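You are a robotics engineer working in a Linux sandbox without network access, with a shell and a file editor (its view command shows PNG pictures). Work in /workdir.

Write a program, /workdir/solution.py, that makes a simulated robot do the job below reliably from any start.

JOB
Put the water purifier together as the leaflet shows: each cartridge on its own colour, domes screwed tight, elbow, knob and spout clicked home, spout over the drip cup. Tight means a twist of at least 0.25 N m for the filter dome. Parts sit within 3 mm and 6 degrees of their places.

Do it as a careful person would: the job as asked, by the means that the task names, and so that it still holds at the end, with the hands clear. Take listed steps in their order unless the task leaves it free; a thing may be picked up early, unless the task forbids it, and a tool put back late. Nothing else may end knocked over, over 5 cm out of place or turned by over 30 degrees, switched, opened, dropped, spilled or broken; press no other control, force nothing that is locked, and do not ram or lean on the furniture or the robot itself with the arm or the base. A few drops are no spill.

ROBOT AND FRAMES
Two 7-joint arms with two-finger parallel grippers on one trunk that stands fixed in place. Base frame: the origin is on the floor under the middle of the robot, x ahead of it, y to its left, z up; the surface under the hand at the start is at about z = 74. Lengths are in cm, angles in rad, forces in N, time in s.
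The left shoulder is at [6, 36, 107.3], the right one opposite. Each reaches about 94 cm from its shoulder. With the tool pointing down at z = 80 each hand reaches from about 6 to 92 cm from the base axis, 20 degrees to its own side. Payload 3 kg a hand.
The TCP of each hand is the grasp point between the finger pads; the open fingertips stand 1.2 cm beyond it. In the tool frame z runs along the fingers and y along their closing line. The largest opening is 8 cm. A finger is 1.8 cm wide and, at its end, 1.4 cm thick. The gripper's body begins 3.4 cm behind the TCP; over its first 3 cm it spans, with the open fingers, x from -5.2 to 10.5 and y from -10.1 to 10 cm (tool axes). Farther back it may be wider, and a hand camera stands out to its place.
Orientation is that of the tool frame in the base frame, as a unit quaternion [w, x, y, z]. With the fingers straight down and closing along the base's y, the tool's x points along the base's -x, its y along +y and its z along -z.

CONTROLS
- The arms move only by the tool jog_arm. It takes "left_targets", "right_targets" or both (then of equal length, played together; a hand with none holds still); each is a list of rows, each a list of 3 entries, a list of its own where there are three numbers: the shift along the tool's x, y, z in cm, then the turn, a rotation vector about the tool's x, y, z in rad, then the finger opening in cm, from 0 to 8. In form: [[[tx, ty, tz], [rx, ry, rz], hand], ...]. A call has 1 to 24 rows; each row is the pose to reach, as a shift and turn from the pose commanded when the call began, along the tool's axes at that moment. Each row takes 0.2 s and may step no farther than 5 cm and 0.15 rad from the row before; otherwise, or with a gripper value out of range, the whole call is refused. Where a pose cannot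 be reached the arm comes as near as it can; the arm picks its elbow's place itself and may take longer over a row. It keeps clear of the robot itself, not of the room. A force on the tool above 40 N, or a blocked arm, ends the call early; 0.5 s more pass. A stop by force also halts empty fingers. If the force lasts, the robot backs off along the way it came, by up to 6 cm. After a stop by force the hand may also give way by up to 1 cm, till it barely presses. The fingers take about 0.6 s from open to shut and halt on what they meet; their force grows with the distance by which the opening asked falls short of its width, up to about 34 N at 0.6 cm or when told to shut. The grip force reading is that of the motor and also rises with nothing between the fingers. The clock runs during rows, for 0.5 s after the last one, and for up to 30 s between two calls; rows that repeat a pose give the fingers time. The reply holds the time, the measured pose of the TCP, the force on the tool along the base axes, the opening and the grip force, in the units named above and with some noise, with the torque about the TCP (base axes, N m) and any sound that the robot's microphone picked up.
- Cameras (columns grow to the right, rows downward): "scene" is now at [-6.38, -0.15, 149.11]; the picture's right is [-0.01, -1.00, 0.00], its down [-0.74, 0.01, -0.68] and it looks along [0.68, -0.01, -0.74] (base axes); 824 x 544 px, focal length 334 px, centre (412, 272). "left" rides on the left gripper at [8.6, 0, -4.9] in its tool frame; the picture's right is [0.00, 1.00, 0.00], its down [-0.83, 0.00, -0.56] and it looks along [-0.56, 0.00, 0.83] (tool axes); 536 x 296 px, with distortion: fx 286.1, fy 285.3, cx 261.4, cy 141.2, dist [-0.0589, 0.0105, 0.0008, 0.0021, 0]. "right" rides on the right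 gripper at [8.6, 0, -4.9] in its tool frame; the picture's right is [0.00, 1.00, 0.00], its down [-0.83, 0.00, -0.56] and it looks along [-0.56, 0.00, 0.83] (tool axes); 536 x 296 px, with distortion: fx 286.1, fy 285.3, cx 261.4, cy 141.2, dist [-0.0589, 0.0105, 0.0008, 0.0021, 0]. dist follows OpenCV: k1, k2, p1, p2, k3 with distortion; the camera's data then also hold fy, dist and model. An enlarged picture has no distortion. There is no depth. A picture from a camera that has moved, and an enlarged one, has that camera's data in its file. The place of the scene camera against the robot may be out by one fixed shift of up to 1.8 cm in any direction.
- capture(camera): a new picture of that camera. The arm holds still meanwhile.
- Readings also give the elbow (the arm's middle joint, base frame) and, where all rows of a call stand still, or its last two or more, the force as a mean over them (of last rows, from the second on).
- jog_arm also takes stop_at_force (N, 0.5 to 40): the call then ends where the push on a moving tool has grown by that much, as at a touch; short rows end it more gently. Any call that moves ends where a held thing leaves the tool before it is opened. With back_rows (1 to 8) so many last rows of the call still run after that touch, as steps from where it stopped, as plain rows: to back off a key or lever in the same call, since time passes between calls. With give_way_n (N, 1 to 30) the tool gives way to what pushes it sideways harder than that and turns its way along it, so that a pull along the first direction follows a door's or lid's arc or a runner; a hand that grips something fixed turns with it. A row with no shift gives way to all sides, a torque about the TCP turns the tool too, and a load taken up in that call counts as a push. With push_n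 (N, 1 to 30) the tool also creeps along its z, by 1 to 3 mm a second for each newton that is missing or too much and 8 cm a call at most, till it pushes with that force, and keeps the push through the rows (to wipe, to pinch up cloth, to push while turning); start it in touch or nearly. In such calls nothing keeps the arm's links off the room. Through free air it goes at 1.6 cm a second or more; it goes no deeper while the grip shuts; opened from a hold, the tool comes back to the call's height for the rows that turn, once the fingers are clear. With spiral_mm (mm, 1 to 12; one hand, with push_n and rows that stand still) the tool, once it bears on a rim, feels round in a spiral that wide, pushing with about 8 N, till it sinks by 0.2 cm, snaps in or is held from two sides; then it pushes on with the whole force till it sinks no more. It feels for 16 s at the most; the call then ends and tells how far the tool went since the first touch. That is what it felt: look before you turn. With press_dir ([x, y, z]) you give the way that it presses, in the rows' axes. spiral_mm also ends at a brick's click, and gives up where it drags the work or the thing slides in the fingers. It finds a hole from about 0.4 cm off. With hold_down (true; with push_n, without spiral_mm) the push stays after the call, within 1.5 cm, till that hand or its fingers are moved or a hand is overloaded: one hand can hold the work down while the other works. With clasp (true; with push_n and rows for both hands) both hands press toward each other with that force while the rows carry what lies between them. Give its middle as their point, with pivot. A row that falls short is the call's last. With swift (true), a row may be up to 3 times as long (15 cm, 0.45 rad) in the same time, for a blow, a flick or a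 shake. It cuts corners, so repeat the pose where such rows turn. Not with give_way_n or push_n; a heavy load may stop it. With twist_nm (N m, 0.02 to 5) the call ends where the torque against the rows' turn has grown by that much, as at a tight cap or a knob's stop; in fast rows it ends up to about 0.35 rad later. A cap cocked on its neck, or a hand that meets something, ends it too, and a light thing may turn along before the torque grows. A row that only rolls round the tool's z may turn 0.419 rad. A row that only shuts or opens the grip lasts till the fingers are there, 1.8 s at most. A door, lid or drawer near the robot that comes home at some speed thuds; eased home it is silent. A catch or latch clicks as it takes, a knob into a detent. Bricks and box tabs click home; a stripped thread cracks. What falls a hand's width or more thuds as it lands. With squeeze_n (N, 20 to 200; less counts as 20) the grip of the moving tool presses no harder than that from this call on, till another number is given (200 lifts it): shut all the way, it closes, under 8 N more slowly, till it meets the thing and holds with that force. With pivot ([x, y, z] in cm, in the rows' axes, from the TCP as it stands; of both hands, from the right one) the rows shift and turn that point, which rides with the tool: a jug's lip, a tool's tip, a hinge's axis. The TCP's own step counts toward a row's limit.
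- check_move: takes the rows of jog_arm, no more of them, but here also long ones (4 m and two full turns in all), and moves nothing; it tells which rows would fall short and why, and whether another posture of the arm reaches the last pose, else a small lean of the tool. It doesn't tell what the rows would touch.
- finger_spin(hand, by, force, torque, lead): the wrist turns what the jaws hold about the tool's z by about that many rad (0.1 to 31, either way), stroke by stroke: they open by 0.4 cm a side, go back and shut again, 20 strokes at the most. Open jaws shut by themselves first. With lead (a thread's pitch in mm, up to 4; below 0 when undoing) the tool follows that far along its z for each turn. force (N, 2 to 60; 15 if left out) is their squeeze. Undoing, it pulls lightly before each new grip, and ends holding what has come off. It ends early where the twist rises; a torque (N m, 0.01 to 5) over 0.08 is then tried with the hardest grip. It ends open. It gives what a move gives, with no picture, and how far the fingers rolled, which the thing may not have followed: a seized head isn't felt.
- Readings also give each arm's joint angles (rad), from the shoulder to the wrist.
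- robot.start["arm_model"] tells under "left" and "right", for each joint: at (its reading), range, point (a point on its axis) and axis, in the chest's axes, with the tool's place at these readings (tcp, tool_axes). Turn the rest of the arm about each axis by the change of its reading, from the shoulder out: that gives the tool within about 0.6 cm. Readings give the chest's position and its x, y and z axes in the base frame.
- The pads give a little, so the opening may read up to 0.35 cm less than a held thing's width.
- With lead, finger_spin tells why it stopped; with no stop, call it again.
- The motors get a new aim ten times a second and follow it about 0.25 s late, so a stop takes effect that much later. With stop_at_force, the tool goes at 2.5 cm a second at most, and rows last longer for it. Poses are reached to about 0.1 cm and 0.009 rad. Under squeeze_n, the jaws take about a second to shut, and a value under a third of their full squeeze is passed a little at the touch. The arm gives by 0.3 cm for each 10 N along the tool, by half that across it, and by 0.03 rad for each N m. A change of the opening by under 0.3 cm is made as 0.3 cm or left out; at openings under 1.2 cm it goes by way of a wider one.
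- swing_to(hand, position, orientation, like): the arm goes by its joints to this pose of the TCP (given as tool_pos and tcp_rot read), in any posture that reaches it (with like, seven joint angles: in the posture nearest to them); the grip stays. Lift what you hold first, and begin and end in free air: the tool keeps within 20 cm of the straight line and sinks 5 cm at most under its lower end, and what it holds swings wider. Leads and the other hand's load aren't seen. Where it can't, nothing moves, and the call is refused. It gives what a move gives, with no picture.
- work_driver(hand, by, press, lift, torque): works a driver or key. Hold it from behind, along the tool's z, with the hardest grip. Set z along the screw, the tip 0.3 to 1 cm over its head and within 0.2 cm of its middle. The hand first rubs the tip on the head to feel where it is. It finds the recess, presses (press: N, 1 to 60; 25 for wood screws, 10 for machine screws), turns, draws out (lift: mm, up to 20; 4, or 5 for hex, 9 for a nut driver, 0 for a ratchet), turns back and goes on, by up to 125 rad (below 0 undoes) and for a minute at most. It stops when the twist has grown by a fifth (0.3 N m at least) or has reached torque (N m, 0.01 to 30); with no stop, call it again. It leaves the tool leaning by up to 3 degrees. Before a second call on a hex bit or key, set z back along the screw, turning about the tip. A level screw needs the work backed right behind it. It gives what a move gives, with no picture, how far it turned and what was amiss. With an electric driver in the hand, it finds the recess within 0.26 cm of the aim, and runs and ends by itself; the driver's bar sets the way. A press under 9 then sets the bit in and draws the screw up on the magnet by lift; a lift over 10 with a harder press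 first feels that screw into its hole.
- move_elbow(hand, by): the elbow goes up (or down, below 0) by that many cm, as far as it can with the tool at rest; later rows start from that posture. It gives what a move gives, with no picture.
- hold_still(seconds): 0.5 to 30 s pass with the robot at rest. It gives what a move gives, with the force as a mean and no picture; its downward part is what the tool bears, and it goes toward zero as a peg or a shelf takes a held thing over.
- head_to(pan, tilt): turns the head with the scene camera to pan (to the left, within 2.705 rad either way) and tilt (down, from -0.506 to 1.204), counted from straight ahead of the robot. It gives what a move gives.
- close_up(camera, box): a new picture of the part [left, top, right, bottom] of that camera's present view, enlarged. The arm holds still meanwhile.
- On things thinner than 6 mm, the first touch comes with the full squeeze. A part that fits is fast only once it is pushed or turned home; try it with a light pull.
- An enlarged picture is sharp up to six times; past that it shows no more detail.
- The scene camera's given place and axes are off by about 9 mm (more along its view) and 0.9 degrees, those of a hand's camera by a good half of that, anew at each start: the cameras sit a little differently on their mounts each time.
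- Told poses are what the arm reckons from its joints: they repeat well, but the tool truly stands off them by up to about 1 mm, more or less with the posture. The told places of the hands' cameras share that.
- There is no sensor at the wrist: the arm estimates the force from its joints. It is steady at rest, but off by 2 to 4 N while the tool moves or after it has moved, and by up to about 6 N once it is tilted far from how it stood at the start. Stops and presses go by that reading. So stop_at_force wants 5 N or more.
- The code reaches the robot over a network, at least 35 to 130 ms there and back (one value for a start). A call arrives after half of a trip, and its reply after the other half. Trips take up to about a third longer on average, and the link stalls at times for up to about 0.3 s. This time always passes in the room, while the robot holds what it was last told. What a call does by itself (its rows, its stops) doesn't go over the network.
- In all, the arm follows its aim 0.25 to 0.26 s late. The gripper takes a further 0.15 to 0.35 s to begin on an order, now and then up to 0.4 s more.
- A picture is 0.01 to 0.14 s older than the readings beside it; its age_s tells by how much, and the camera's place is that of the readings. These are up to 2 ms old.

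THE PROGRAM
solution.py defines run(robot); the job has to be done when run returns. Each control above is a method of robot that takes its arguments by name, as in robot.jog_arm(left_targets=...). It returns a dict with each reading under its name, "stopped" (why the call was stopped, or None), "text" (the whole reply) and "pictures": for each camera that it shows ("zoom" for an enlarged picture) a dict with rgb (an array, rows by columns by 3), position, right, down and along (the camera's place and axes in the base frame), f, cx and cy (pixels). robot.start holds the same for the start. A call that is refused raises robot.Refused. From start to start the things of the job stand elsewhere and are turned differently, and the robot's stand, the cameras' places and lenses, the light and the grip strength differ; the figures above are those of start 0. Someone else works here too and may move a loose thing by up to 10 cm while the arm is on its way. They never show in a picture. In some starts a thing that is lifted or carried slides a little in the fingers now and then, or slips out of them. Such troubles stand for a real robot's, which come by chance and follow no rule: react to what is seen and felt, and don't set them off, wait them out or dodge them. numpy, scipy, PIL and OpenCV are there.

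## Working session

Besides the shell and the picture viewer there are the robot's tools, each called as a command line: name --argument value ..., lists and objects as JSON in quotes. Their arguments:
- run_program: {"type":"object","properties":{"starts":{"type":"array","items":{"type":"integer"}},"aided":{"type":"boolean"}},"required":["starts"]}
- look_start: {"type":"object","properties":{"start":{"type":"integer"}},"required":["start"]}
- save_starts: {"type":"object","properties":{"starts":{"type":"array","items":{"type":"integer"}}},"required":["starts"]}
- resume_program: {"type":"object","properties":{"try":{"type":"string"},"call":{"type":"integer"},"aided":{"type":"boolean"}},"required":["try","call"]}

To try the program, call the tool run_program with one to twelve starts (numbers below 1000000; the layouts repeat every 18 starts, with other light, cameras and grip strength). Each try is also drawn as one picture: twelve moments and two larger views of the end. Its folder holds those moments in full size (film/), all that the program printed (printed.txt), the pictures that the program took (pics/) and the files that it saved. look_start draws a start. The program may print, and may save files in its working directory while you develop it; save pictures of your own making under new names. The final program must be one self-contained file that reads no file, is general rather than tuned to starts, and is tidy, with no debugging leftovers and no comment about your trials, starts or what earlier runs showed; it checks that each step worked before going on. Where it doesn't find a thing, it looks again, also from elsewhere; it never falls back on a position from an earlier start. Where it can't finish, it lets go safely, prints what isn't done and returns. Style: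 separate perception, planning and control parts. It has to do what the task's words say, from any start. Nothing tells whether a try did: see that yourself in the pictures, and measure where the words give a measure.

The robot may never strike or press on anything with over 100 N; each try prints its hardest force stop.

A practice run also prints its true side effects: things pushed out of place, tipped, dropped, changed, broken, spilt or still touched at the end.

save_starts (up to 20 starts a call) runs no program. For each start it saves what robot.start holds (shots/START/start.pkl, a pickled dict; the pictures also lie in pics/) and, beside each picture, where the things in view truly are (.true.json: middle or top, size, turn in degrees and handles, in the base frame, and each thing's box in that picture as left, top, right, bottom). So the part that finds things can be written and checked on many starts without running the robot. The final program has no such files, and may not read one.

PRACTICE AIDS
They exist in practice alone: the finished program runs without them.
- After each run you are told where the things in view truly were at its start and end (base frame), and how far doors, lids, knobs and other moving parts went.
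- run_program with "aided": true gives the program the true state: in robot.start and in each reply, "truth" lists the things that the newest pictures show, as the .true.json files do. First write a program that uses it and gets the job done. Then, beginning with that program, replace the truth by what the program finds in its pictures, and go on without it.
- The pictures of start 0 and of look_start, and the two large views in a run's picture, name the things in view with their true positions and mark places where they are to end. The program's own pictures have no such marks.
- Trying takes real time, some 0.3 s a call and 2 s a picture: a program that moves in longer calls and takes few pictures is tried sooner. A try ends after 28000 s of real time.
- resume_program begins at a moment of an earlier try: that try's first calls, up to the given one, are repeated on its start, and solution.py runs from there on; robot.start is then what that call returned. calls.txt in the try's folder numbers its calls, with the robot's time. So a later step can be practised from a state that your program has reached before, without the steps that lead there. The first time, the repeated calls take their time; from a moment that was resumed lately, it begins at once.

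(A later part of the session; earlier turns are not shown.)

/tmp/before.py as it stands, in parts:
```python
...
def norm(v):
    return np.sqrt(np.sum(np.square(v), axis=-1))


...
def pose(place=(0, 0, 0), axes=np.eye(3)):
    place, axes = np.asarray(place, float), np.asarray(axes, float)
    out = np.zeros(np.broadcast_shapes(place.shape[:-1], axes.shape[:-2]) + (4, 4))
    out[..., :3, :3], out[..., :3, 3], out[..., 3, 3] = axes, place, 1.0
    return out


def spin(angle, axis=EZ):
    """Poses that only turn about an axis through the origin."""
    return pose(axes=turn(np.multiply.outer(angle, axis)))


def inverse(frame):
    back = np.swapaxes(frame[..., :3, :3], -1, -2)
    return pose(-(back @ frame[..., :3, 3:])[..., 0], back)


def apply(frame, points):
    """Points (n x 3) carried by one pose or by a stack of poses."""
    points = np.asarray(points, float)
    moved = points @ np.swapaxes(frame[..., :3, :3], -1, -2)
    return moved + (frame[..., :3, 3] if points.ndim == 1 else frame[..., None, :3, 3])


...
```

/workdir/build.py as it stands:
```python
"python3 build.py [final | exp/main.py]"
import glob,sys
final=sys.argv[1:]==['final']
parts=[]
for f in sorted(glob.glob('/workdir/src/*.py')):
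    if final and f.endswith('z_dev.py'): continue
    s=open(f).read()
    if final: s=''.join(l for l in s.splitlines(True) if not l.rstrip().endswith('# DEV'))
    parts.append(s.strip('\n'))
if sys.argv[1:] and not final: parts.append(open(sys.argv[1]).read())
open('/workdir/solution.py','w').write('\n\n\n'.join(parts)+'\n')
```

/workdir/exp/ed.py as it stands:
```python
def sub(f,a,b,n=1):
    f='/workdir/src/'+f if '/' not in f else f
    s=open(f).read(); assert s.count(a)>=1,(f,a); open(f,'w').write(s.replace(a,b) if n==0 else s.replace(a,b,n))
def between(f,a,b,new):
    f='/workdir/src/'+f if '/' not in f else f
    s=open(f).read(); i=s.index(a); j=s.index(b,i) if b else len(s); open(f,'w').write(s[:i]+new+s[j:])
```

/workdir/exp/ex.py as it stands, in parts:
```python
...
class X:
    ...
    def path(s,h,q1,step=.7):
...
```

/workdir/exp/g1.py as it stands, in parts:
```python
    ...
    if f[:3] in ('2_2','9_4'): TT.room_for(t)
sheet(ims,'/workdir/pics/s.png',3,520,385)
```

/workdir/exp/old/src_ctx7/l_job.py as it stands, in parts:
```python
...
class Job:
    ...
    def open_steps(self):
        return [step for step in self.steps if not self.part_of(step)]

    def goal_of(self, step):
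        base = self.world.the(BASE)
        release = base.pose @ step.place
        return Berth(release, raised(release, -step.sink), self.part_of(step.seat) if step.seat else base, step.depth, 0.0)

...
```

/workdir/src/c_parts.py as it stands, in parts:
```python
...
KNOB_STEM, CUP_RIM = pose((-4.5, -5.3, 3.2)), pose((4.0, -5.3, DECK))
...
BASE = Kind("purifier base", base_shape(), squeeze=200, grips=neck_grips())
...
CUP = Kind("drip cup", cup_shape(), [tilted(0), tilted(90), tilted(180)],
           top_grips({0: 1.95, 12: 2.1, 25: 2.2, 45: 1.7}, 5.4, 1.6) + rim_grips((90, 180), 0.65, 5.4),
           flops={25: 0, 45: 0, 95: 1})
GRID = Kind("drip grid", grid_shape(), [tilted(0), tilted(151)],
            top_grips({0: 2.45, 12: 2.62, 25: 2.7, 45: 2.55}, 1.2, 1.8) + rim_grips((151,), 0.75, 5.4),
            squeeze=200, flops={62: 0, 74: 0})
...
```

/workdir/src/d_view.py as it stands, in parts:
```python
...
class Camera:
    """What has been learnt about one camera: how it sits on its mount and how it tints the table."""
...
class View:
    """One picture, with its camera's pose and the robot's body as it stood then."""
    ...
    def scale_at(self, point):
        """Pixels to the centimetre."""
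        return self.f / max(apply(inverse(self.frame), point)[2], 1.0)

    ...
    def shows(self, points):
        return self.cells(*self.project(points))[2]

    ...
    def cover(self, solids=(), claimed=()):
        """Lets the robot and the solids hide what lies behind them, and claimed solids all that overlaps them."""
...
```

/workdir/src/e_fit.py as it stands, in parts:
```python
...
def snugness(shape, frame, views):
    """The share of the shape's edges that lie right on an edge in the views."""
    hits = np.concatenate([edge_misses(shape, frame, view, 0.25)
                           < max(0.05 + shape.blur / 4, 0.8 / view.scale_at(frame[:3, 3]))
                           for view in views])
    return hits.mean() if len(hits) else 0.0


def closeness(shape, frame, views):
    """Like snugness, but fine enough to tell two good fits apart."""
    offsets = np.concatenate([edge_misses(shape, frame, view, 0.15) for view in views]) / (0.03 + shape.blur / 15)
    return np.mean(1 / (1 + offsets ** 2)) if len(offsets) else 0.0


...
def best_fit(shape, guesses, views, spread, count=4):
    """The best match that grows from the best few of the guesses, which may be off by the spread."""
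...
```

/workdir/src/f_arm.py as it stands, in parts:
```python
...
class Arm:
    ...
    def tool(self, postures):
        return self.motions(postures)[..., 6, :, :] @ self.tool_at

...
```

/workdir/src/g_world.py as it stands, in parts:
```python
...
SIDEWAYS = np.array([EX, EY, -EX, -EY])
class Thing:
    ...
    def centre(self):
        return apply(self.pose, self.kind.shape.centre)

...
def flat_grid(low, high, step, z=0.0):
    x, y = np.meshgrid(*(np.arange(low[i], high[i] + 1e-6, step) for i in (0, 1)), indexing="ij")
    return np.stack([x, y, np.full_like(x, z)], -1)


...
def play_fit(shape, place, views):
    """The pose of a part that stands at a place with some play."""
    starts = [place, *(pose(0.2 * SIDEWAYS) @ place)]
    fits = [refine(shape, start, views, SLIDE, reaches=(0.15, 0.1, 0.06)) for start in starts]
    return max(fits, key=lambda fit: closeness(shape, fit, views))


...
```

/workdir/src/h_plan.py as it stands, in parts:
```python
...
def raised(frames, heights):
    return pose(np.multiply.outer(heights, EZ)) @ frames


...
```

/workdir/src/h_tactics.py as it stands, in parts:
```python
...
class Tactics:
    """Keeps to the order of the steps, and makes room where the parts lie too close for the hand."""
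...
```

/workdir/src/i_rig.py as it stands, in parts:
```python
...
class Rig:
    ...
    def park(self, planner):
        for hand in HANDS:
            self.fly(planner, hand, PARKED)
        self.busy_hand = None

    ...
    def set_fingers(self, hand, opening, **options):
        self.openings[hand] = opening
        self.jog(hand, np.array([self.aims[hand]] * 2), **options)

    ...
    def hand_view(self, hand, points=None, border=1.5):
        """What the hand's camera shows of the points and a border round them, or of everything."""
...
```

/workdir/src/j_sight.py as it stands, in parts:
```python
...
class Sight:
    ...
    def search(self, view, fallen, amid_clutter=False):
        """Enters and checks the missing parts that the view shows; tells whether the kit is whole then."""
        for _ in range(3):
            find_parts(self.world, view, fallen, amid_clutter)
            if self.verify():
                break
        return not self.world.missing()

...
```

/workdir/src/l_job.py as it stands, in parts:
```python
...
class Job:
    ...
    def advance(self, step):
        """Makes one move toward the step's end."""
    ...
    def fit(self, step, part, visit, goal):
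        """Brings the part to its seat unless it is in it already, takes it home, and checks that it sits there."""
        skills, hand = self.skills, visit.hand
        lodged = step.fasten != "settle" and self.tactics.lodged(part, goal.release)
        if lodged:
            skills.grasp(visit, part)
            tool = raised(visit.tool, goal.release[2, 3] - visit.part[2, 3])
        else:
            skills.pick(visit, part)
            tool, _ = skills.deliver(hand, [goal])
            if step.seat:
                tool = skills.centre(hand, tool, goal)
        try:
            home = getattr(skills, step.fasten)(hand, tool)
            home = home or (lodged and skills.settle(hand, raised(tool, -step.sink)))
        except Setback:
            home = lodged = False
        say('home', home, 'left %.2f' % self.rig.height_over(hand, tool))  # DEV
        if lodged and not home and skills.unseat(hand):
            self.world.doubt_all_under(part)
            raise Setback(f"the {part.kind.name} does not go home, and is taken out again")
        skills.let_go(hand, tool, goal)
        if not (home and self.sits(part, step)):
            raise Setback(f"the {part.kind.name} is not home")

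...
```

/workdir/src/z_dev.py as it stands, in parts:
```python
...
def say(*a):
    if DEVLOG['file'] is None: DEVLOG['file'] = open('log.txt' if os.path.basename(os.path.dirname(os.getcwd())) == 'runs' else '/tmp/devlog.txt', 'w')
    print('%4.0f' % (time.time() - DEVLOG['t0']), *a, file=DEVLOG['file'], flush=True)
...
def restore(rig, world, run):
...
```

```bash
cd /workdir && grep -B16 "SETBACK the knob is not home" runs/040_start109/log.txt | cut -c1-210; echo; awk '$2>1030 && $2<1350 {n=$4; sub("jog_arm","j",n); sub("close_up","c",n); sub("capture","CAP",n); sub("swing_to","s",n); printf "%s%s ", n, (n=="j"||n=="s")?"":$1}' runs/045_start203/calls.txt
```

```text
3399 glance #276 purifier base 0.49 sh0.59 sn0.93 e8778789 [52.39, -32.61, 77.1] tilt 0 moved [0.02, -0.07, 0.0, 0.03, -0.07, -0.79]
3405     jog_a l 11  [47.98, -27.12, 81.39] F [-0.8, -1.7, -1.5] w 2.92 M 0.07 
3406 in hand #277 knob 0.56 sh0.91 sn0.87 e9998869 [-0.16, 0.0, 0.52] tilt 154 moved [0.07, 0.02, -0.02, -0.04, 0.11, -0.02]
3407 seat #278 purifier base 0.42 sh0.39 sn0.71 e8778999 [52.49, -32.57, 77.1] tilt 0 moved [0.12, -0.03, -0.0, -0.0, -0.0, -0.07]
3408     jog_a l 1  [48.08, -27.1, 80.77] F [1.3, 0.1, -0.3] w 2.92 M 0.12 
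3419     jog_a l 11 {'stop_at_force': 8.0} [48.06, -27.15, 79.07] F [0.9, 1.1, 0.2] w 2.92 M -0.11 stopped in row 11 (left hand): the force on the tool changed by as much as was asked; the commanded pose now li
3419 left 0.36 [-0.   -0.02]
3442     jog_a l 17 {'stop_at_force': 26.0} [48.14, -27.14, 78.9] F [0.9, 1.4, 0.6] w 2.92 M 0.01 heard: snap stopped in row 16 (left hand): the force on the tool changed by as much as was asked; the commanded 
3442 home True left 0.19
3444     jog_a l 2  [48.04, -27.09, 78.89] F [0.3, 1.2, -0.4] w 4.51 M 0.05 
3447     jog_a l 6  [47.33, -26.98, 81.7] F [1.7, 0.8, -1.6] w 4.51 M -0.27 
3449     jog_a l 6  [47.47, -26.96, 94.57] F [0.6, 1.4, -1.6] w 4.51 M -0.23 
3451     jog_a l 4  [47.37, -27.14, 94.51] F [-1.8, -0.9, -0.4] w 4.51 M -0.02 
3454     jog_a l 5  [42.28, -36.67, 94.54] F [1.4, 0.3, -0.9] w 4.51 M -0.03 
3455 seat #281 purifier base 0.33 sh0.34 sn0.74 e8770099 [52.54, -32.63, 77.1] tilt 0 moved [0.04, -0.05, -0.0, 0.0, 0.0, -0.01]
3456 check #281 knob 0.41 sh1.00 sn0.58 e7888749 [48.18, -27.13, 78.57] tilt 1 moved [-0.01, 0.07, 0.4, -0.36, 0.95, 0.07]
3456 SETBACK the knob is not home

j j j j j c665 j c667 c668 j c670 j c672 c673 j c675 j c677 j j j j c682 c683 j c685 j c687 c688 j j j c692 c693 j j j j j j j j j j j CAP705 c706 c707 c708 c709 c710 c711 c712 c713 c714 j s s c718 j c720 c721 j c723 j c725 j j j j j j j c733 j c735 c736 j c738 j c740 c741 j c743 j c745 j j j j c750 c751 j j c754 j j j j j j c761 j c763 c764 j c766 j c768 j j j j c773 c774 j c776 j c778 c779 j j j j j j c786 j c788 c789 j c791 j c793 j j j j c798 c799 j c801 j c803 c804 j j j j j j j j c813 j c815 c816 j c818 j c820 c821 j c823 j c825 j j j j c830 c831 j c833 j c835 c836 j j j j j j c843 j c845 c846 j j j s s CAP852 c853 c854 c855 c856 c857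 c858 c859 c860 c861 j c863 j c865 j c867 j c869 c870 j c872 j c874 c875 j c877 j c879 c880 
```

```bash
cd /workdir && cat > exp/ps.py <<'EOF'
"ps.py run n n n ... -> pics/s.png"
import sys,glob,cv2,numpy as np
ims=[]
for n in sys.argv[2:]:
    im=cv2.resize(cv2.imread(glob.glob('/workdir/runs/%s/pics/%03d_*.png'%(sys.argv[1],int(n)))[0]),(430,236)); cv2.putText(im,n,(3,16),0,.55,(0,255,255),1); ims.append(im)
ims+=[0*ims[0]]*(-len(ims)%3)
cv2.imwrite('/workdir/pics/s.png',np.vstack([np.hstack(ims[i:i+3]) for i in range(0,len(ims),3)]))
EOF
python3 exp/ps.py 045_start203 682 692 693 718 720 733 835 843 845 861 863 869; sed -n 692,705p runs/045_start203/calls.txt | paste -sd' '
```

```text
692 1070.8 s close_up 693 1071.0 s close_up 694 1071.9 s jog_arm 695 1074.0 s jog_arm 696 1076.8 s jog_arm 697 1080.0 s jog_arm 698 1083.7 s jog_arm 699 1085.3 s jog_arm 700 1086.5 s jog_arm 701 1088.4 s jog_arm 702 1089.2 s jog_arm 703 1089.9 s jog_arm 704 1094.0 s jog_arm 705 1094.1 s captureTraceback (most recent call last):
  File "/workdir/exp/ps.py", line 5, in <module>
    im=cv2.resize(cv2.imread(glob.glob('/workdir/runs/%s/pics/%03d_*.png'%(sys.argv[1],int(n)))[0]),(430,236)); cv2.putText(im,n,(3,16),0,.55,(0,255,255),1); ims.append(im)
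                             ~~~~~~~~~~~~~~~~~~~~~~~~~~~~~~~~~~~~~~~~~~~~~~~~~~~~~~~~~~~~~~~~~~^^^
IndexError: list index out of range
```

```bash
cd /workdir && ls runs/045_start203/pics | grep png | sort -n | awk -F_ '$1>670 && $1<740' | paste -sd' '; ls runs/045_start203/pics | grep png | sort -n | tail -3; cat runs/045_start203/pics/995_zoom.json | head -c 500; grep -cE "close_up|capture" runs/045_start203/calls.txt; ls runs/045_start203/pics | grep png | sort -n | head -8 | paste -sd' '
```

```text
715_zoom.png 717_zoom.png 718_zoom.png 720_zoom.png 722_zoom.png 723_zoom.png 725_zoom.png 727_zoom.png 733_zoom.png 734_zoom.png 736_zoom.png 738_zoom.png 739_zoom.png
1057_zoom.png
1058_zoom.png
1059_zoom.png
{"position": [63.02, 20.37, 91.01], "right": [0.6879, 0.7257, -0.0102], "down": [0.7155, -0.6804, -0.1583], "along": [-0.1219, 0.1015, -0.9873], "f": 288.3, "cx": 286.7, "cy": 127.0, "age_s": 0.047}385
000_left.png 000_right.png 000_scene.png 001_scene.png 005_scene.png 006_scene.png 007_zoom.png 008_zoom.png
```

```bash
cd /workdir && cat > exp/ps.py <<'EOF'
"ps.py run call call ... -> pics/s.png"
import sys,glob,cv2,numpy as np,os
d='/workdir/runs/'+sys.argv[1]; F=sorted(glob.glob(d+'/pics/*.png'),key=lambda f:int(os.path.basename(f).split('_')[0]))[3:]
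C=[l.split()[0] for l in open(d+'/calls.txt') if l.split()[3] in('close_up','capture')]; assert len(C)==len(F),(len(C),len(F)); ims=[]
for n in sys.argv[2:]:
    im=cv2.resize(cv2.imread(F[C.index(n)]),(430,236)); cv2.putText(im,n,(3,16),0,.55,(0,255,255),1); ims.append(im)
ims+=[0*ims[0]]*(-len(ims)%3)
cv2.imwrite('/workdir/pics/s.png',np.vstack([np.hstack(ims[i:i+3]) for i in range(0,len(ims),3)]))
o=[int(os.path.basename(f).split('_')[0])-int(c) for f,c in zip(F,C)]; print([(C[i],o[i]) for i in range(1,len(o)) if o[i]!=o[i-1]])
EOF
python3 exp/ps.py 045_start203 682 692 693 718 720 733 835 843 845 861 863 869
```

```text
[('4', 1), ('22', 2), ('28', 3), ('33', 4), ('39', 5), ('42', 6), ('52', 8), ('65', 10), ('69', 11), ('73', 12), ('79', 13), ('81', 14), ('88', 15), ('96', 16), ('106', 17), ('111', 18), ('123', 19), ('129', 20), ('138', 21), ('148', 22), ('158', 23), ('171', 24), ('183', 25), ('198', 26), ('208', 27), ('220', 28), ('232', 29), ('247', 30), ('262', 31), ('278', 32), ('292', 33), ('306', 34), ('326', 35), ('339', 36), ('360', 37), ('369', 38), ('390', 39), ('441', 41), ('446', 42), ('463', 43), ('483', 44), ('542', 46), ('559', 47), ('586', 48), ('665', 50), ('682', 51), ('745', 52), ('786', 53), ('830', 54), ('908', 55), ('948', 56)]
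```

View /workdir/pics/s.png

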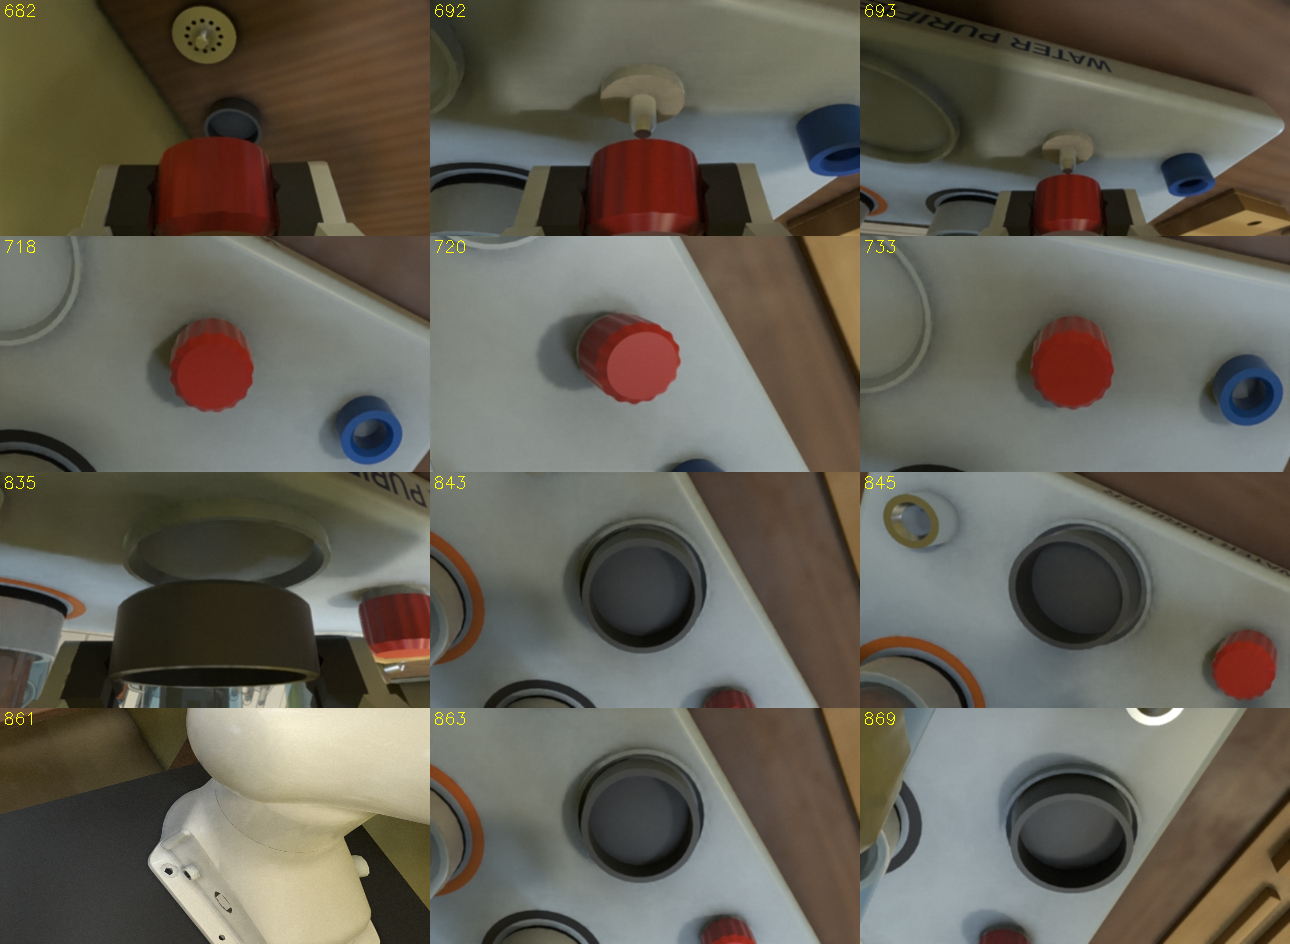

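```bash
cd /workdir && for f in runs/04[012]_*/log.txt; do echo -n "$(echo $f | cut -c6-8,15-17) "; grep -E "PLAN drip.*goal|check.* drip|seat.* drip cup" $f | sed -E 's/.*PLAN drip (cup|grid).* (left|right) grip [0-9]+ lean ([0-9]+).*/\1:\2\3/; s/.*check.* drip (cup|grid).*moved \[([^,]*), ([^,]*), ([^,]*),.*/(\2,\3,\4)/; s/.*seat.* drip cup.*moved \[([^,]*), ([^,]*),.*/s(\1,\2)/' | paste -sd' '; done | cut -c1-200
```

```text
040109 cup:right12 (-0.15,0.04,-0.05) grid:right25 s(0.18,-0.36) s(-0.2,0.03) (-0.12,-0.3,0.31) grid:right10 s(0.38,-0.08) s(0.04,-0.04) (0.36,0.12,0.47) grid:right5 s(0.38,-0.19) s(0.04,-0.05) (0.25,
040113 cup:right25 (-0.08,-0.02,0.03) grid:right12 s(-0.08,0.06) (0.03,-0.08,0.0)
040114 cup:right0 (-0.08,-0.01,-0.01) grid:right12 s(-0.11,-0.05) (-0.01,0.09,0.0)
040115 cup:right12 (-0.13,0.05,0.0) grid:right25 s(-0.0,-0.23) (0.04,-0.02,-0.06)
040127 cup:right12 (-0.06,0.01,-0.05) grid:right26 s(-0.04,0.09) (0.07,-0.06,-0.16)
040133 cup:right13 (-0.12,0.12,-0.04) grid:right0 s(-0.14,0.08) (-0.02,0.08,-0.01)
041109 cup:right12 (-0.1,-0.01,-0.07) grid:right25 s(-0.11,-0.01) (-0.03,0.05,-0.05)
041134 cup:right1 (-0.1,-0.06,0.04) grid:right12 s(-0.06,0.02) (0.04,-0.03,0.05)
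041135 cup:right12 (-0.03,0.01,-0.1) grid:right11 s(-0.02,-0.0) (-0.03,-0.12,-0.01)
041136 cup:right12 (-0.0,-0.07,-0.07) grid:right0 s(-0.0,-0.02) (-0.11,-0.0,0.04)
041137 cup:right12 (-0.03,0.02,-0.02) grid:right12 s(-0.0,0.02) (-0.06,0.06,-0.14)
041138 cup:left12 (-0.01,-0.01,-0.04) grid:right24 s(-0.03,-0.01) (-0.09,0.03,0.01)
042139 cup:right25 (-0.08,-0.02,-0.02) grid:right12 grid:right12 s(-0.06,-0.02) (-0.04,0.02,-0.01)
042140 
042141 
042142 cup:right12 (-0.06,-0.05,-0.04) grid:right25 s(-0.09,-0.11) (-0.09,0.0,0.02)
042143 cup:right1 (-0.02,0.01,-0.01) grid:right13 s(-0.03,0.02) (-0.05,-0.06,-0.12)
042144 cup:right25 (-0.12,-0.08,-0.01) grid:right12 s(-0.12,-0.05) (-0.0,-0.0,-0.05)
```

```bash
cd /workdir && cat > exp/endfit.py <<'EOF'
"endfit.py run x y deg : cup/grid against the base in the last hand pictures of a final-build run"
from p1 import *
import json
def go(run,x,y,deg):
    F=sorted(glob.glob(f'/workdir/runs/{run}/pics/*zoom.png'),key=lambda f:int(os.path.basename(f).split('_')[0]))[-95:]
    B=pose((x,y,74))@spin(np.radians(deg)); out=[]
    for f in F:
        d=json.load(open(f[:-3]+'json'))
        if d['position'][2]>125: continue
        d['rgb']=cv2.imread(f)[...,::-1].copy(); cam=Camera(); cam.table_tone=None; v=View(d,cam); cam.table_tone=np.median(v.tones.reshape(-1,3),0); v=View(d,cam)
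        c=(B@CUP_RIM)[:3,3]
        if not v.shows(c+3.2*SIDEWAYS).all() or v.scale_at(c)<13 or d['position'][2]<92: continue
        m=best_fit(BASE.shape,pose(flat_grid((-.6,-.6),(.6,.6),.15).reshape(-1,3))@B,[v],(.15,.15,.15,.006,.006,.008),3); b=m.pose
        if snugness(BASE.shape,b,[v])<.45: continue
        for k,P in ((CUP,CUP_RIM),(GRID,raised(CUP_RIM,1.2))):
            fits=[play_fit(k.shape,b@P@spin(a),[v]) for a in ((0,.13,.26,.39) if k is GRID else (0,))]; g=max(fits,key=lambda g:closeness(k.shape,g,[v]))
            if (s:=snugness(k.shape,g,[v]))>.7: out.append('%s:%s%s'%(os.path.basename(f)[:-9],k.name[5],(inverse(b@P)@g)[:2,3].round(2).tolist()))
    print(run,' '.join(out))
if __name__=='__main__': go(sys.argv[1],*map(float,sys.argv[2:]))
EOF
cd exp; export OMP_NUM_THREADS=1; (python3 endfit.py 045_start200 67.0 -18.7 -94.6; python3 endfit.py 045_start201 56.3 -10 -85.5;  python3 endfit.py 045_start202 62.6 -27.3 -98.7) > /tmp/a.txt 2>&1 & (python3 endfit.py 045_start203 56.7 -22.5 -85.4; python3 endfit.py 045_start204 61.7 -27.5 -87.4; python3 endfit.py 045_start205 57.2 -22.7 -96.6) 2>&1 | tail; wait; tail /tmp/a.txt
```

```text
045_start203 897:c[-0.0, -0.15] 899:c[0.06, -0.15] 900:c[0.03, 0.01] 917:c[0.02, -0.15] 919:c[0.04, 0.01] 921:c[-0.12, -0.05] 926:c[0.23, -0.04] 928:c[0.04, -0.0] 929:c[0.03, 0.01] 957:g[0.19, -0.11] 960:g[0.26, -0.07]
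045_start204 855:c[-0.06, -0.05] 857:c[-0.03, -0.04] 889:g[-0.17, -0.01] 890:g[-0.16, -0.0]
045_start205 902:c[0.01, -0.09] 904:c[0.02, -0.08] 905:c[0.03, -0.08] 923:c[-0.18, -0.02] 934:g[-0.0, 0.0] 936:g[0.0, 0.02] 937:g[0.01, 0.02]
045_start200 903:c[-0.0, -0.04] 905:c[0.0, -0.03] 906:c[-0.0, -0.03] 957:g[0.14, -0.02] 959:g[0.14, -0.02] 960:g[0.14, -0.02] 1022:g[0.12, -0.05]
045_start201 
045_start202 987:g[0.07, 0.01]
```

```bash
cd /workdir && grep -B16 "check.* drip grid" runs/041_start135/log.txt | cut -c6-175; awk '$1>875 && $1<925 {n=$4; sub("jog_arm","j",n); sub("close_up","c",n); sub("capture","CAP",n); sub("swing_to","s",n); printf "%s%s ", n, (n=="j"||n=="s")?"":$1}' runs/045_start203/calls.txt
```

```text
glance #326 drip cup 0.49 sh0.62 sn0.87 e0999996 [60.38, -5.56, 77.64] tilt 0 moved [-0.02, -0.05, -0.06, 0.02, 0.19, 0.0]
    jog_a r 11  [60.22, -5.56, 82.79] F [1.1, 1.2, -1.3] w 1.04 M -0.11 
in hand #327 drip grid 0.57 sh0.68 sn0.83 e7888897 [0.08, -0.01, 1.61] tilt 169 moved [-0.09, 0.05, 0.05, -0.06, -0.27, 0.17]
seat #328 purifier base 0.27 sh0.42 sn0.78 e5898849 [65.18, -0.86, 77.1] tilt 0 moved [0.08, -0.03, 0.0, -0.0, 0.0, 0.02]
seat #328 drip cup 0.43 sh0.74 sn0.84 e6808893 [60.46, -5.55, 77.7] tilt 0 moved [-0.02, -0.0, -0.0, 0.0, -0.0, 164.38]
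    jog_a r 1  [60.26, -5.65, 82.36] F [-0.1, 1.2, -1.5] w 1.04 M -0.11 
    jog_a r 9 {'stop_at_force': 8.0} [60.23, -5.63, 80.66] F [-0.7, -1.6, 0.9] w 1.04 M 0.09 stopped in row 9 (right hand): the force on the tool changed by as much as wa
left -0.01 [ 0.01 -0.  ]
    jog_a r 1 {'stop_at_force': 8.0} [60.14, -5.64, 80.67] F [-0.2, -1.8, -0.2] w 1.04 M 0.14 
home True left -0.00
    jog_a r 2  [60.14, -5.65, 80.67] F [-0.2, -1.0, -1.2] w 3.04 M -0.03 
    jog_a r 3  [60.12, -5.65, 82.19] F [0.2, 0.7, -1.0] w 3.04 M -0.14 
    jog_a r 5  [60.09, -5.61, 94.48] F [0.3, -1.7, -0.2] w 3.04 M -0.07 
    jog_a r 1  [58.24, -5.97, 94.56] F [0.9, 0.6, 1.1] w 3.04 M 0.04 
    jog_a r 10  [60.44, -10.67, 94.41] F [-1.2, 1.3, -0.2] w 3.04 M -0.03 
seat #331 purifier base 0.30 sh0.19 sn0.84 e8699989 [65.12, -0.82, 77.1] tilt 0 moved [-0.07, 0.04, 0.0, -0.0, 0.0, -0.01]
check #331 drip grid 0.73 sh1.00 sn0.92 e9899997 [60.3, -5.6, 79.07] tilt 0 moved [-0.03, -0.12, -0.01, -0.21, 0.37, 0.13]
j c877 j c879 c880 j c882 j c884 j j j j c889 c890 j c892 j c894 c895 j j j j j j j c903 j c905 c906 j c908 j c910 c911 j c913 j c915 j j j j c920 c921 j j c924 
```

```bash
cd /workdir && python3 exp/ps.py 045_start203 889 894 895 903 905 906 >/dev/null
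```

```text
(no output)
```

View /workdir/pics/s.png

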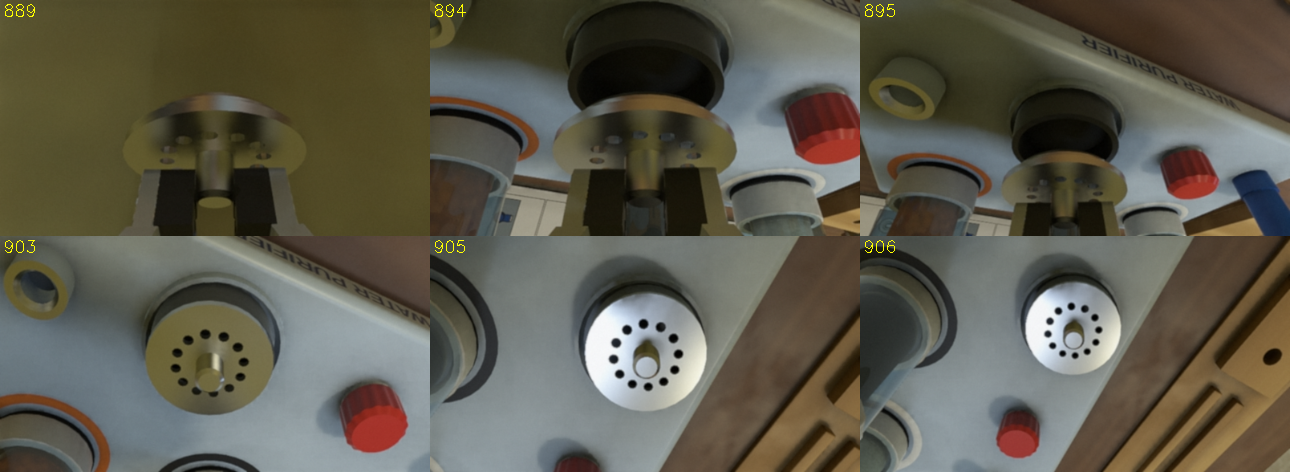

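```bash
cd /workdir && ./exp/t <<'EOF'
import re,glob,numpy as np,collections
D=collections.defaultdict(list)
for f in sorted(glob.glob('/workdir/runs/04[012]_*/log.txt')):
    L=open(f).read().split('\n'); cur=None; rows=[]
    for i,l in enumerate(L):
        if ' PLAN ' in l: cur=l.split('PLAN ')[1].split(' |')[0].split()[-1]
        if re.search(r'seat #\d+ purifier',l):
            p=eval(re.search(r'(\[[^\]]*\]) tilt',l).group(1)); kind='check' if ' check ' in L[i+1] else 'line'
            rows.append((cur,kind,p[:2],float(re.search(r'sh([\d.]+)',l).group(1)),float(re.search(r'sn([\d.]+)',l).group(1)),re.search(r'#(\d+)',l).group(1)))
    P=np.array([r[2] for r in rows])
    for i,r in enumerate(rows):
        e=np.linalg.norm(P[i]-np.median(P[max(0,i-3):i+4],0)); D[r[:2]].append((e,r[3],r[4]))
        if e>.15: print(f[14:26],r,round(e,2))
for k,v in D.items(): v=np.array(v); print(k,len(v),np.percentile(v[:,0],[50,90,100]).round(2),v[:,1:].mean(0).round(2))
EOF
```

```text
040_start109 ('cartridge', 'check', [52.09, -32.65], 0.34, 0.92, '136') 0.21
040_start109 ('stopper', 'line', [52.48, -32.61], 0.42, 0.84, '146') 0.18
040_start109 ('stopper', 'check', [52.55, -32.71], 0.3, 0.9, '149') 0.27
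040_start109 ('stopper', 'line', [52.26, -32.54], 0.72, 0.75, '180') 0.21
040_start109 ('stopper', 'check', [52.18, -32.68], 0.41, 0.82, '183') 0.28
040_start109 ('dome', 'line', [52.61, -32.64], 0.23, 0.96, '203') 0.15
040_start109 ('dome', 'check', [52.51, -32.47], 0.17, 0.98, '206') 0.19
040_start109 ('dome', 'check', [52.48, -32.51], 0.29, 0.93, '237') 0.15
040_start109 ('dome', 'line', [52.28, -32.7], 0.35, 0.86, '265') 0.18
040_start109 ('cup', 'line', [52.24, -32.63], 0.42, 0.79, '333') 0.27
040_start109 ('grid', 'check', [52.26, -32.66], 0.34, 0.88, '369') 0.17
040_start109 ('grid', 'check', [52.24, -32.69], 0.34, 0.89, '387') 0.19
040_start109 ('grid', 'check', [52.64, -32.5], 0.33, 0.89, '391') 0.38
040_start109 ('cup', 'line', [52.29, -32.66], 0.4, 0.74, '453') 0.16
042_start143 ('dome', 'check', [68.46, -21.03], 0.26, 0.88, '315') 0.18
('ring', 'line') 53 [0.03 0.09 0.13] [0.38 0.92]
('ring', 'check') 54 [0.03 0.07 0.13] [0.46 0.87]
('cartridge', 'line') 53 [0.03 0.07 0.11] [0.37 0.88]
('cartridge', 'check') 53 [0.04 0.1  0.21] [0.36 0.9 ]
('stopper', 'line') 51 [0.03 0.09 0.21] [0.45 0.87]
('stopper', 'check') 51 [0.03 0.07 0.28] [0.37 0.89]
('dome', 'line') 101 [0.03 0.09 0.18] [0.28 0.91]
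('dome', 'check') 50 [0.04 0.11 0.19] [0.25 0.95]
('knob', 'line') 16 [0.04 0.1  0.11] [0.44 0.88]
('knob', 'check') 17 [0.04 0.09 0.11] [0.22 0.87]
('elbow', 'line') 16 [0.03 0.07 0.11] [0.38 0.84]
('elbow', 'check') 16 [0.05 0.1  0.13] [0.3  0.81]
('cup', 'line') 18 [0.04 0.15 0.27] [0.39 0.78]
('cup', 'check') 17 [0.04 0.09 0.09] [0.26 0.82]
('grid', 'check') 21 [0.04 0.17 0.38] [0.26 0.84]
('spout', 'line') 16 [0.04 0.07 0.1 ] [0.29 0.89]
('spout', 'check') 16 [0.05 0.08 0.09] [0.26 0.74]
('grid', 'line') 10 [0.03 0.05 0.06] [0.48 0.79]
```

```bash
cd /workdir && ./exp/t <<'EOF'
from ed import *
sub('l_job.py','skills.centre(hand, tool, goal)','skills.centre(hand, tool, self.tactics.goal_of(step))')
EOF
cat > exp/main_rel.py <<'EOF'
def run(robot):
    job = Job(robot); rig, W, sk = job.rig, job.world, job.skills
    base = [t for t in robot.start['truth'] if 'base' in str(t)][0] if isinstance(robot.start['truth'], list) else None
    import glob
    runs = ['041_start135', '040_start114']
    here = robot.start['right_tool_pos'] + robot.start['left_tool_pos']
    run_ = min(runs, key=lambda r: min(norm(np.array(T[:2, 3]) - np.array(base['middle'][:2] if 'middle' in base else base['position'][:2])) for k, T in pickle.load(open('/workdir/runs/%s/world.pkl' % r, 'rb'))['things'] if 'base' in k))
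    restore(rig, W, run_); job.tactics = Tactics(W, job.planner); job.tactics.steps = job.tactics.steps[14:16]
    job.tactics.endangered = lambda part: False
    rig.park(job.planner)
    plain = sk.let_go
    def where(hand, thing, guess):
        v = rig.hand_view(hand, apply(guess, thing.kind.shape.hull))
        f = play_fit(thing.kind.shape, guess, [v.cover()])
        return f, snugness(thing.kind.shape, f, [v])
    def let_go(hand, tool, berth):
        thing, grip, frame = rig.loads[hand]
        if thing.kind is GRID and berth.seat:
            guess = tool @ frame
            for option in 'AABBCCDDABCD':
                rig.set_fingers(hand, 0.0, squeeze_n=20 if option in 'BD' else 200)
                a, s = where(hand, thing, guess); ta = rig.tool(hand)
                if option in 'CD': rig.set_fingers(hand, 1.45)
                rig.set_fingers(hand, grip.opening)
                b, s2 = where(hand, thing, guess)
                say('REL', option, 'held', ((a - guess)[:3, 3] @ tool[:3, :3]).round(2)[:2], 'released', ((b - a)[:3, 3] @ tool[:3, :3]).round(2)[:2], 'tool', ((rig.tool(hand) - ta)[:3, 3] @ tool[:3, :3]).round(2), '%.2f %.2f' % (s, s2))
        plain(hand, tool, berth)
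    sk.let_go = let_go
    while job.tactics.open_steps(): job.advance(job.tactics.open_steps()[0])
EOF
python3 build.py exp/main_rel.py; head -c 400 shots/0/pics/000_scene.true.json
```

```text
{"time_s": 0.0, "things": [{"name": "purifier base", "centre": [73.1, -6.0, 77.1], "size": [30.0, 19.0, 6.2], "yaw": -80.0, "tilt": 0, "foot_top_z": [74.0, 80.2], "box": [379, 224, 482, 280]}, {"name": "sealing ring", "centre": [49.5, -4.0, 75.7], "size": [5.6, 5.5, 0.5], "yaw": -77.0, "tilt": 0, "foot_top_z": [75.5, 76.0], "box": [417, 300, 437, 317]}, {"name": "sediment cartridge", "centre": [46
```

```bash
cd /workdir && sed -i "s/base\['middle'\]\[:2\] if 'middle' in base else base\['position'\]\[:2\]/base['centre'][:2]/; s/^    base = \[t for.*/    T_ = robot.start['truth']; T_ = T_['things'] if isinstance(T_, dict) else T_; base = [t for t in T_ if 'base' in t['name']][0]/" exp/main_rel.py && python3 build.py exp/main_rel.py
```

```text
(no output)
```

run_program --starts '[135,114]' --aided true

```text
start 135: the program crashed; ended at 71 s after 42 calls; force stops 0; side effects: none; picture: runs/046_start135/film.png
truly, at the start (base frame, cm): purifier base middle [65.1, -0.9, 77.1], turned -83.0 degrees; sealing ring middle [46.0, 8.6, 75.7], turned -78.0 degrees; sediment cartridge middle [43.0, 28.1, 78.2], turned -109.0 degrees; cartridge stopper middle [80.4, -34.5, 75.2], turned -154.0 degrees; sealing ring middle [47.5, 1.2, 75.7], turned -78.0 degrees; carbon cartridge middle [46.7, 17.7, 78.2], turned 148.0 degrees; cartridge stopper middle [43.2, -13.2, 75.3], turned -49.0 degrees; sealing ring middle [49.1, -6.1, 75.7], turned -78.0 degrees; mineral cartridge middle [56.5, 31.3, 78.2], turned -78.0 degrees; cartridge stopper middle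 [47.4, -22.3, 75.3], turned 122.0 degrees; drip cup middle [50.0, -39.4, 74.9], turned 89.0 degrees; drip grid middle [57.9, -37.2, 75.1], turned -78.0 degrees; filter dome middle [67.0, -27.4, 76.7], turned 119.0 degrees; filter dome middle [78.6, -25.7, 76.7], turned -171.0 degrees; filter dome middle [91.1, -23.9, 76.7], turned 153.0 degrees; hose elbow middle [81.2, -6.0, 75.0], turned 86.0 degrees
truly, at the end (base frame, cm): purifier base middle [65.1, -0.9, 77.1], turned -83.0 degrees; sealing ring middle [46.0, 8.6, 75.7], turned -78.0 degrees; sediment cartridge middle [43.0, 28.1, 78.2], turned -109.0 degrees; cartridge stopper middle [80.4, -34.5, 75.2], turned -154.0 degrees; sealing ring middle [47.5, 1.2, 75.7], turned -78.0 degrees; carbon cartridge middle [46.7, 17.7, 78.2], turned 148.0 degrees; cartridge stopper middle [43.2, -13.2, 75.3], turned -49.0 degrees; sealing ring middle [49.1, -6.1, 75.7], turned -78.0 degrees; mineral cartridge middle [56.5, 31.3, 78.2], turned -78.0 degrees; cartridge stopper middle [47.4, -22.3, 75.3], turned 122.0 degrees; drip cup middle [60.3, -5.5, 77.7], turned -163.0 degrees; drip grid middle [51.8, -38.8, 75.1], turned -78.0 degrees; filter dome middle [67.0, -27.4, 76.7], turned 119.0 degrees; filter dome middle [78.6, -25.7, 76.7], turned -171.0 degrees; filter dome middle [91.1, -23.9, 76.7], turned 153.0 degrees; hose elbow middle [81.2, -6.0, 75.0], turned 86.0 degrees
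Traceback (most recent call last):
  File "solution.py", line 3277, in run
    while job.tactics.open_steps(): job.advance(job.tactics.open_steps()[0])
                                    ~~~~~~~~~~~^^^^^^^^^^^^^^^^^^^^^^^^^^^^^
  File "solution.py", line 3078, in advance
    self.fit(step, move.thing, move.visit, goal)
    ~~~~~~~~^^^^^^^^^^^^^^^^^^^^^^^^^^^^^^^^^^^^
  File "solution.py", line 3096, in fit
    skills.pick(visit, part)
    ~~~~~~~~~~~^^^^^^^^^^^^^
  File "solution.py", line 2805, in pick
    self.grasp(visit, thing)
    ~~~~~~~~~~^^^^^^^^^^^^^^
  File "solution.py", line 2798, in grasp
    self.reach_for(visit, thing)
    ~~~~~~~~~~~~~~^^^^^^^^^^^^^^
  File "solution.py", line 2792, in reach_for
    self.sight.confirm(hand, thing)
    ~~~~~~~~~~~~~~~~~~^^^^^^^^^^^^^
  File "solution.py", line 2706, in confirm
    raise Setback(f"the {thing.kind.name} has moved")
<run_path>.Setback: the drip grid has moved

start 114: the program ran to its end; ended at 150 s after 123 calls; force stops 0; side effects: none; picture: runs/046_start114/film.png
truly, at the start (base frame, cm): purifier base middle [61.9, -27.6, 77.1], turned -87.0 degrees; sealing ring middle [45.3, -10.8, 75.7], turned -100.0 degrees; sediment cartridge middle [70.9, 5.5, 78.2], turned -59.0 degrees; cartridge stopper middle [31.0, -43.8, 75.3], turned -32.0 degrees; sealing ring middle [44.0, -18.2, 75.7], turned -100.0 degrees; carbon cartridge middle [60.8, -1.8, 78.2], turned -97.0 degrees; cartridge stopper middle [33.4, -37.8, 75.3], turned 59.0 degrees; sealing ring middle [42.8, -25.6, 75.7], turned -100.0 degrees; mineral cartridge middle [50.4, -1.7, 78.2], turned 36.0 degrees; cartridge stopper middle [64.8, -51.9, 75.3], turned 85.0 degrees; drip cup middle [48.4, -55.3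, 74.9], turned 7.0 degrees; drip grid middle [37.6, -58.5, 75.1], turned -99.0 degrees; filter dome middle [50.2, -47.2, 80.2], turned -103.0 degrees; filter dome middle [57.4, -51.0, 80.2], turned -113.0 degrees; filter dome middle [74.3, -58.4, 76.7], turned -10.0 degrees; hose elbow middle [78.8, 2.0, 75.0], turned -92.0 degrees
truly, at the end (base frame, cm): purifier base middle [61.9, -27.6, 77.1], turned -87.0 degrees; sealing ring middle [45.3, -10.8, 75.7], turned -100.0 degrees; sediment cartridge middle [70.9, 5.5, 78.2], turned -59.0 degrees; cartridge stopper middle [31.0, -43.8, 75.3], turned -32.0 degrees; sealing ring middle [44.0, -18.2, 75.7], turned -100.0 degrees; carbon cartridge middle [60.8, -1.8, 78.2], turned -97.0 degrees; cartridge stopper middle [33.4, -37.8, 75.3], turned 59.0 degrees; sealing ring middle [42.8, -25.6, 75.7], turned -100.0 degrees; mineral cartridge middle [50.4, -1.7, 78.2], turned 36.0 degrees; cartridge stopper middle [64.8, -51.9, 75.3], turned 85.0 degrees; drip cup middle [56.8, -31.9, 77.7], turned -17.0 degrees; drip grid middle [56.8, -31.8, 79.1], turned -12.0 degrees; filter dome middle [50.2, -47.2, 80.2], turned -103.0 degrees; filter dome middle [57.4, -51.0, 80.2], turned -113.0 degrees; filter dome middle [74.3, -58.4, 76.7], turned -10.0 degrees; hose elbow middle [78.8, 2.0, 75.0], turned -92.0 degrees
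```

```bash
cd /workdir; grep REL runs/046_start114/log.txt | head -40; grep REL runs/046_start135/log.txt | head -30; ls runs | tail -8; cat exp/main_rel.py
```

```text
 180 REL A held [0.06 0.02] released [ 0.03 -0.01] tool [-0.   -0.01  0.  ] 0.90 0.94
 188 REL A held [0.08 0.02] released [-0. -0.] tool [-0.   -0.01  0.  ] 0.93 0.96
 197 REL B held [0.08 0.02] released [ 0.01 -0.  ] tool [0. 0. 0.] 0.94 0.93
 207 REL B held [0.08 0.02] released [ 0.01 -0.01] tool [0. 0. 0.] 0.91 0.93
 217 REL C held [0.08 0.02] released [-0. -0.] tool [ 0.    0.01 -0.  ] 0.94 0.95
 226 REL C held [0.08 0.02] released [ 0.01 -0.  ] tool [0. 0. 0.] 0.94 0.94
 238 REL D held [0.07 0.02] released [ 0.02 -0.  ] tool [0. 0. 0.] 0.94 0.95
 249 REL D held [0.08 0.02] released [ 0.01 -0.  ] tool [0. 0. 0.] 0.93 0.95
 257 REL A held [0.08 0.02] released [ 0.01 -0.  ] tool [0. 0. 0.] 0.94 0.94
 267 REL B held [0.08 0.02] released [-0.01 -0.  ] tool [-0.   -0.01  0.  ] 0.91 0.94
 277 REL C held [0.08 0.02] released [ 0.01 -0.  ] tool [0. 0. 0.] 0.94 0.93
 290 REL D held [0.08 0.02] released [ 0.01 -0.  ] tool [0. 0. 0.] 0.93 0.94
045_start201
045_start202
045_start203
045_start204
045_start205
046_start114
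046_start135
mc
def run(robot):
    job = Job(robot); rig, W, sk = job.rig, job.world, job.skills
    T_ = robot.start['truth']; T_ = T_['things'] if isinstance(T_, dict) else T_; base = [t for t in T_ if 'base' in t['name']][0]
    import glob
    runs = ['041_start135', '040_start114']
    here = robot.start['right_tool_pos'] + robot.start['left_tool_pos']
    run_ = min(runs, key=lambda r: min(norm(np.array(T[:2, 3]) - np.array(base['centre'][:2])) for k, T in pickle.load(open('/workdir/runs/%s/world.pkl' % r, 'rb'))['things'] if 'base' in k))
    restore(rig, W, run_); job.tactics = Tactics(W, job.planner); job.tactics.steps = job.tactics.steps[14:16]
    job.tactics.endangered = lambda part: False
    rig.park(job.planner)
    plain = sk.let_go
    def where(hand, thing, guess):
        v = rig.hand_view(hand, apply(guess, thing.kind.shape.hull))
        f = play_fit(thing.kind.shape, guess, [v.cover()])
        return f, snugness(thing.kind.shape, f, [v])
    def let_go(hand, tool, berth):
        thing, grip, frame = rig.loads[hand]
        if thing.kind is GRID and berth.seat:
            guess = tool @ frame
            for option in 'AABBCCDDABCD':
                rig.set_fingers(hand, 0.0, squeeze_n=20 if option in 'BD' else 200)
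                a, s = where(hand, thing, guess); ta = rig.tool(hand)
                if option in 'CD': rig.set_fingers(hand, 1.45)
                rig.set_fingers(hand, grip.opening)
                b, s2 = where(hand, thing, guess)
                say('REL', option, 'held', ((a - guess)[:3, 3] @ tool[:3, :3]).round(2)[:2], 'released', ((b - a)[:3, 3] @ tool[:3, :3]).round(2)[:2], 'tool', ((rig.tool(hand) - ta)[:3, 3] @ tool[:3, :3]).round(2), '%.2f %.2f' % (s, s2))
        plain(hand, tool, berth)
    sk.let_go = let_go
    while job.tactics.open_steps(): job.advance(job.tactics.open_steps()[0])
```

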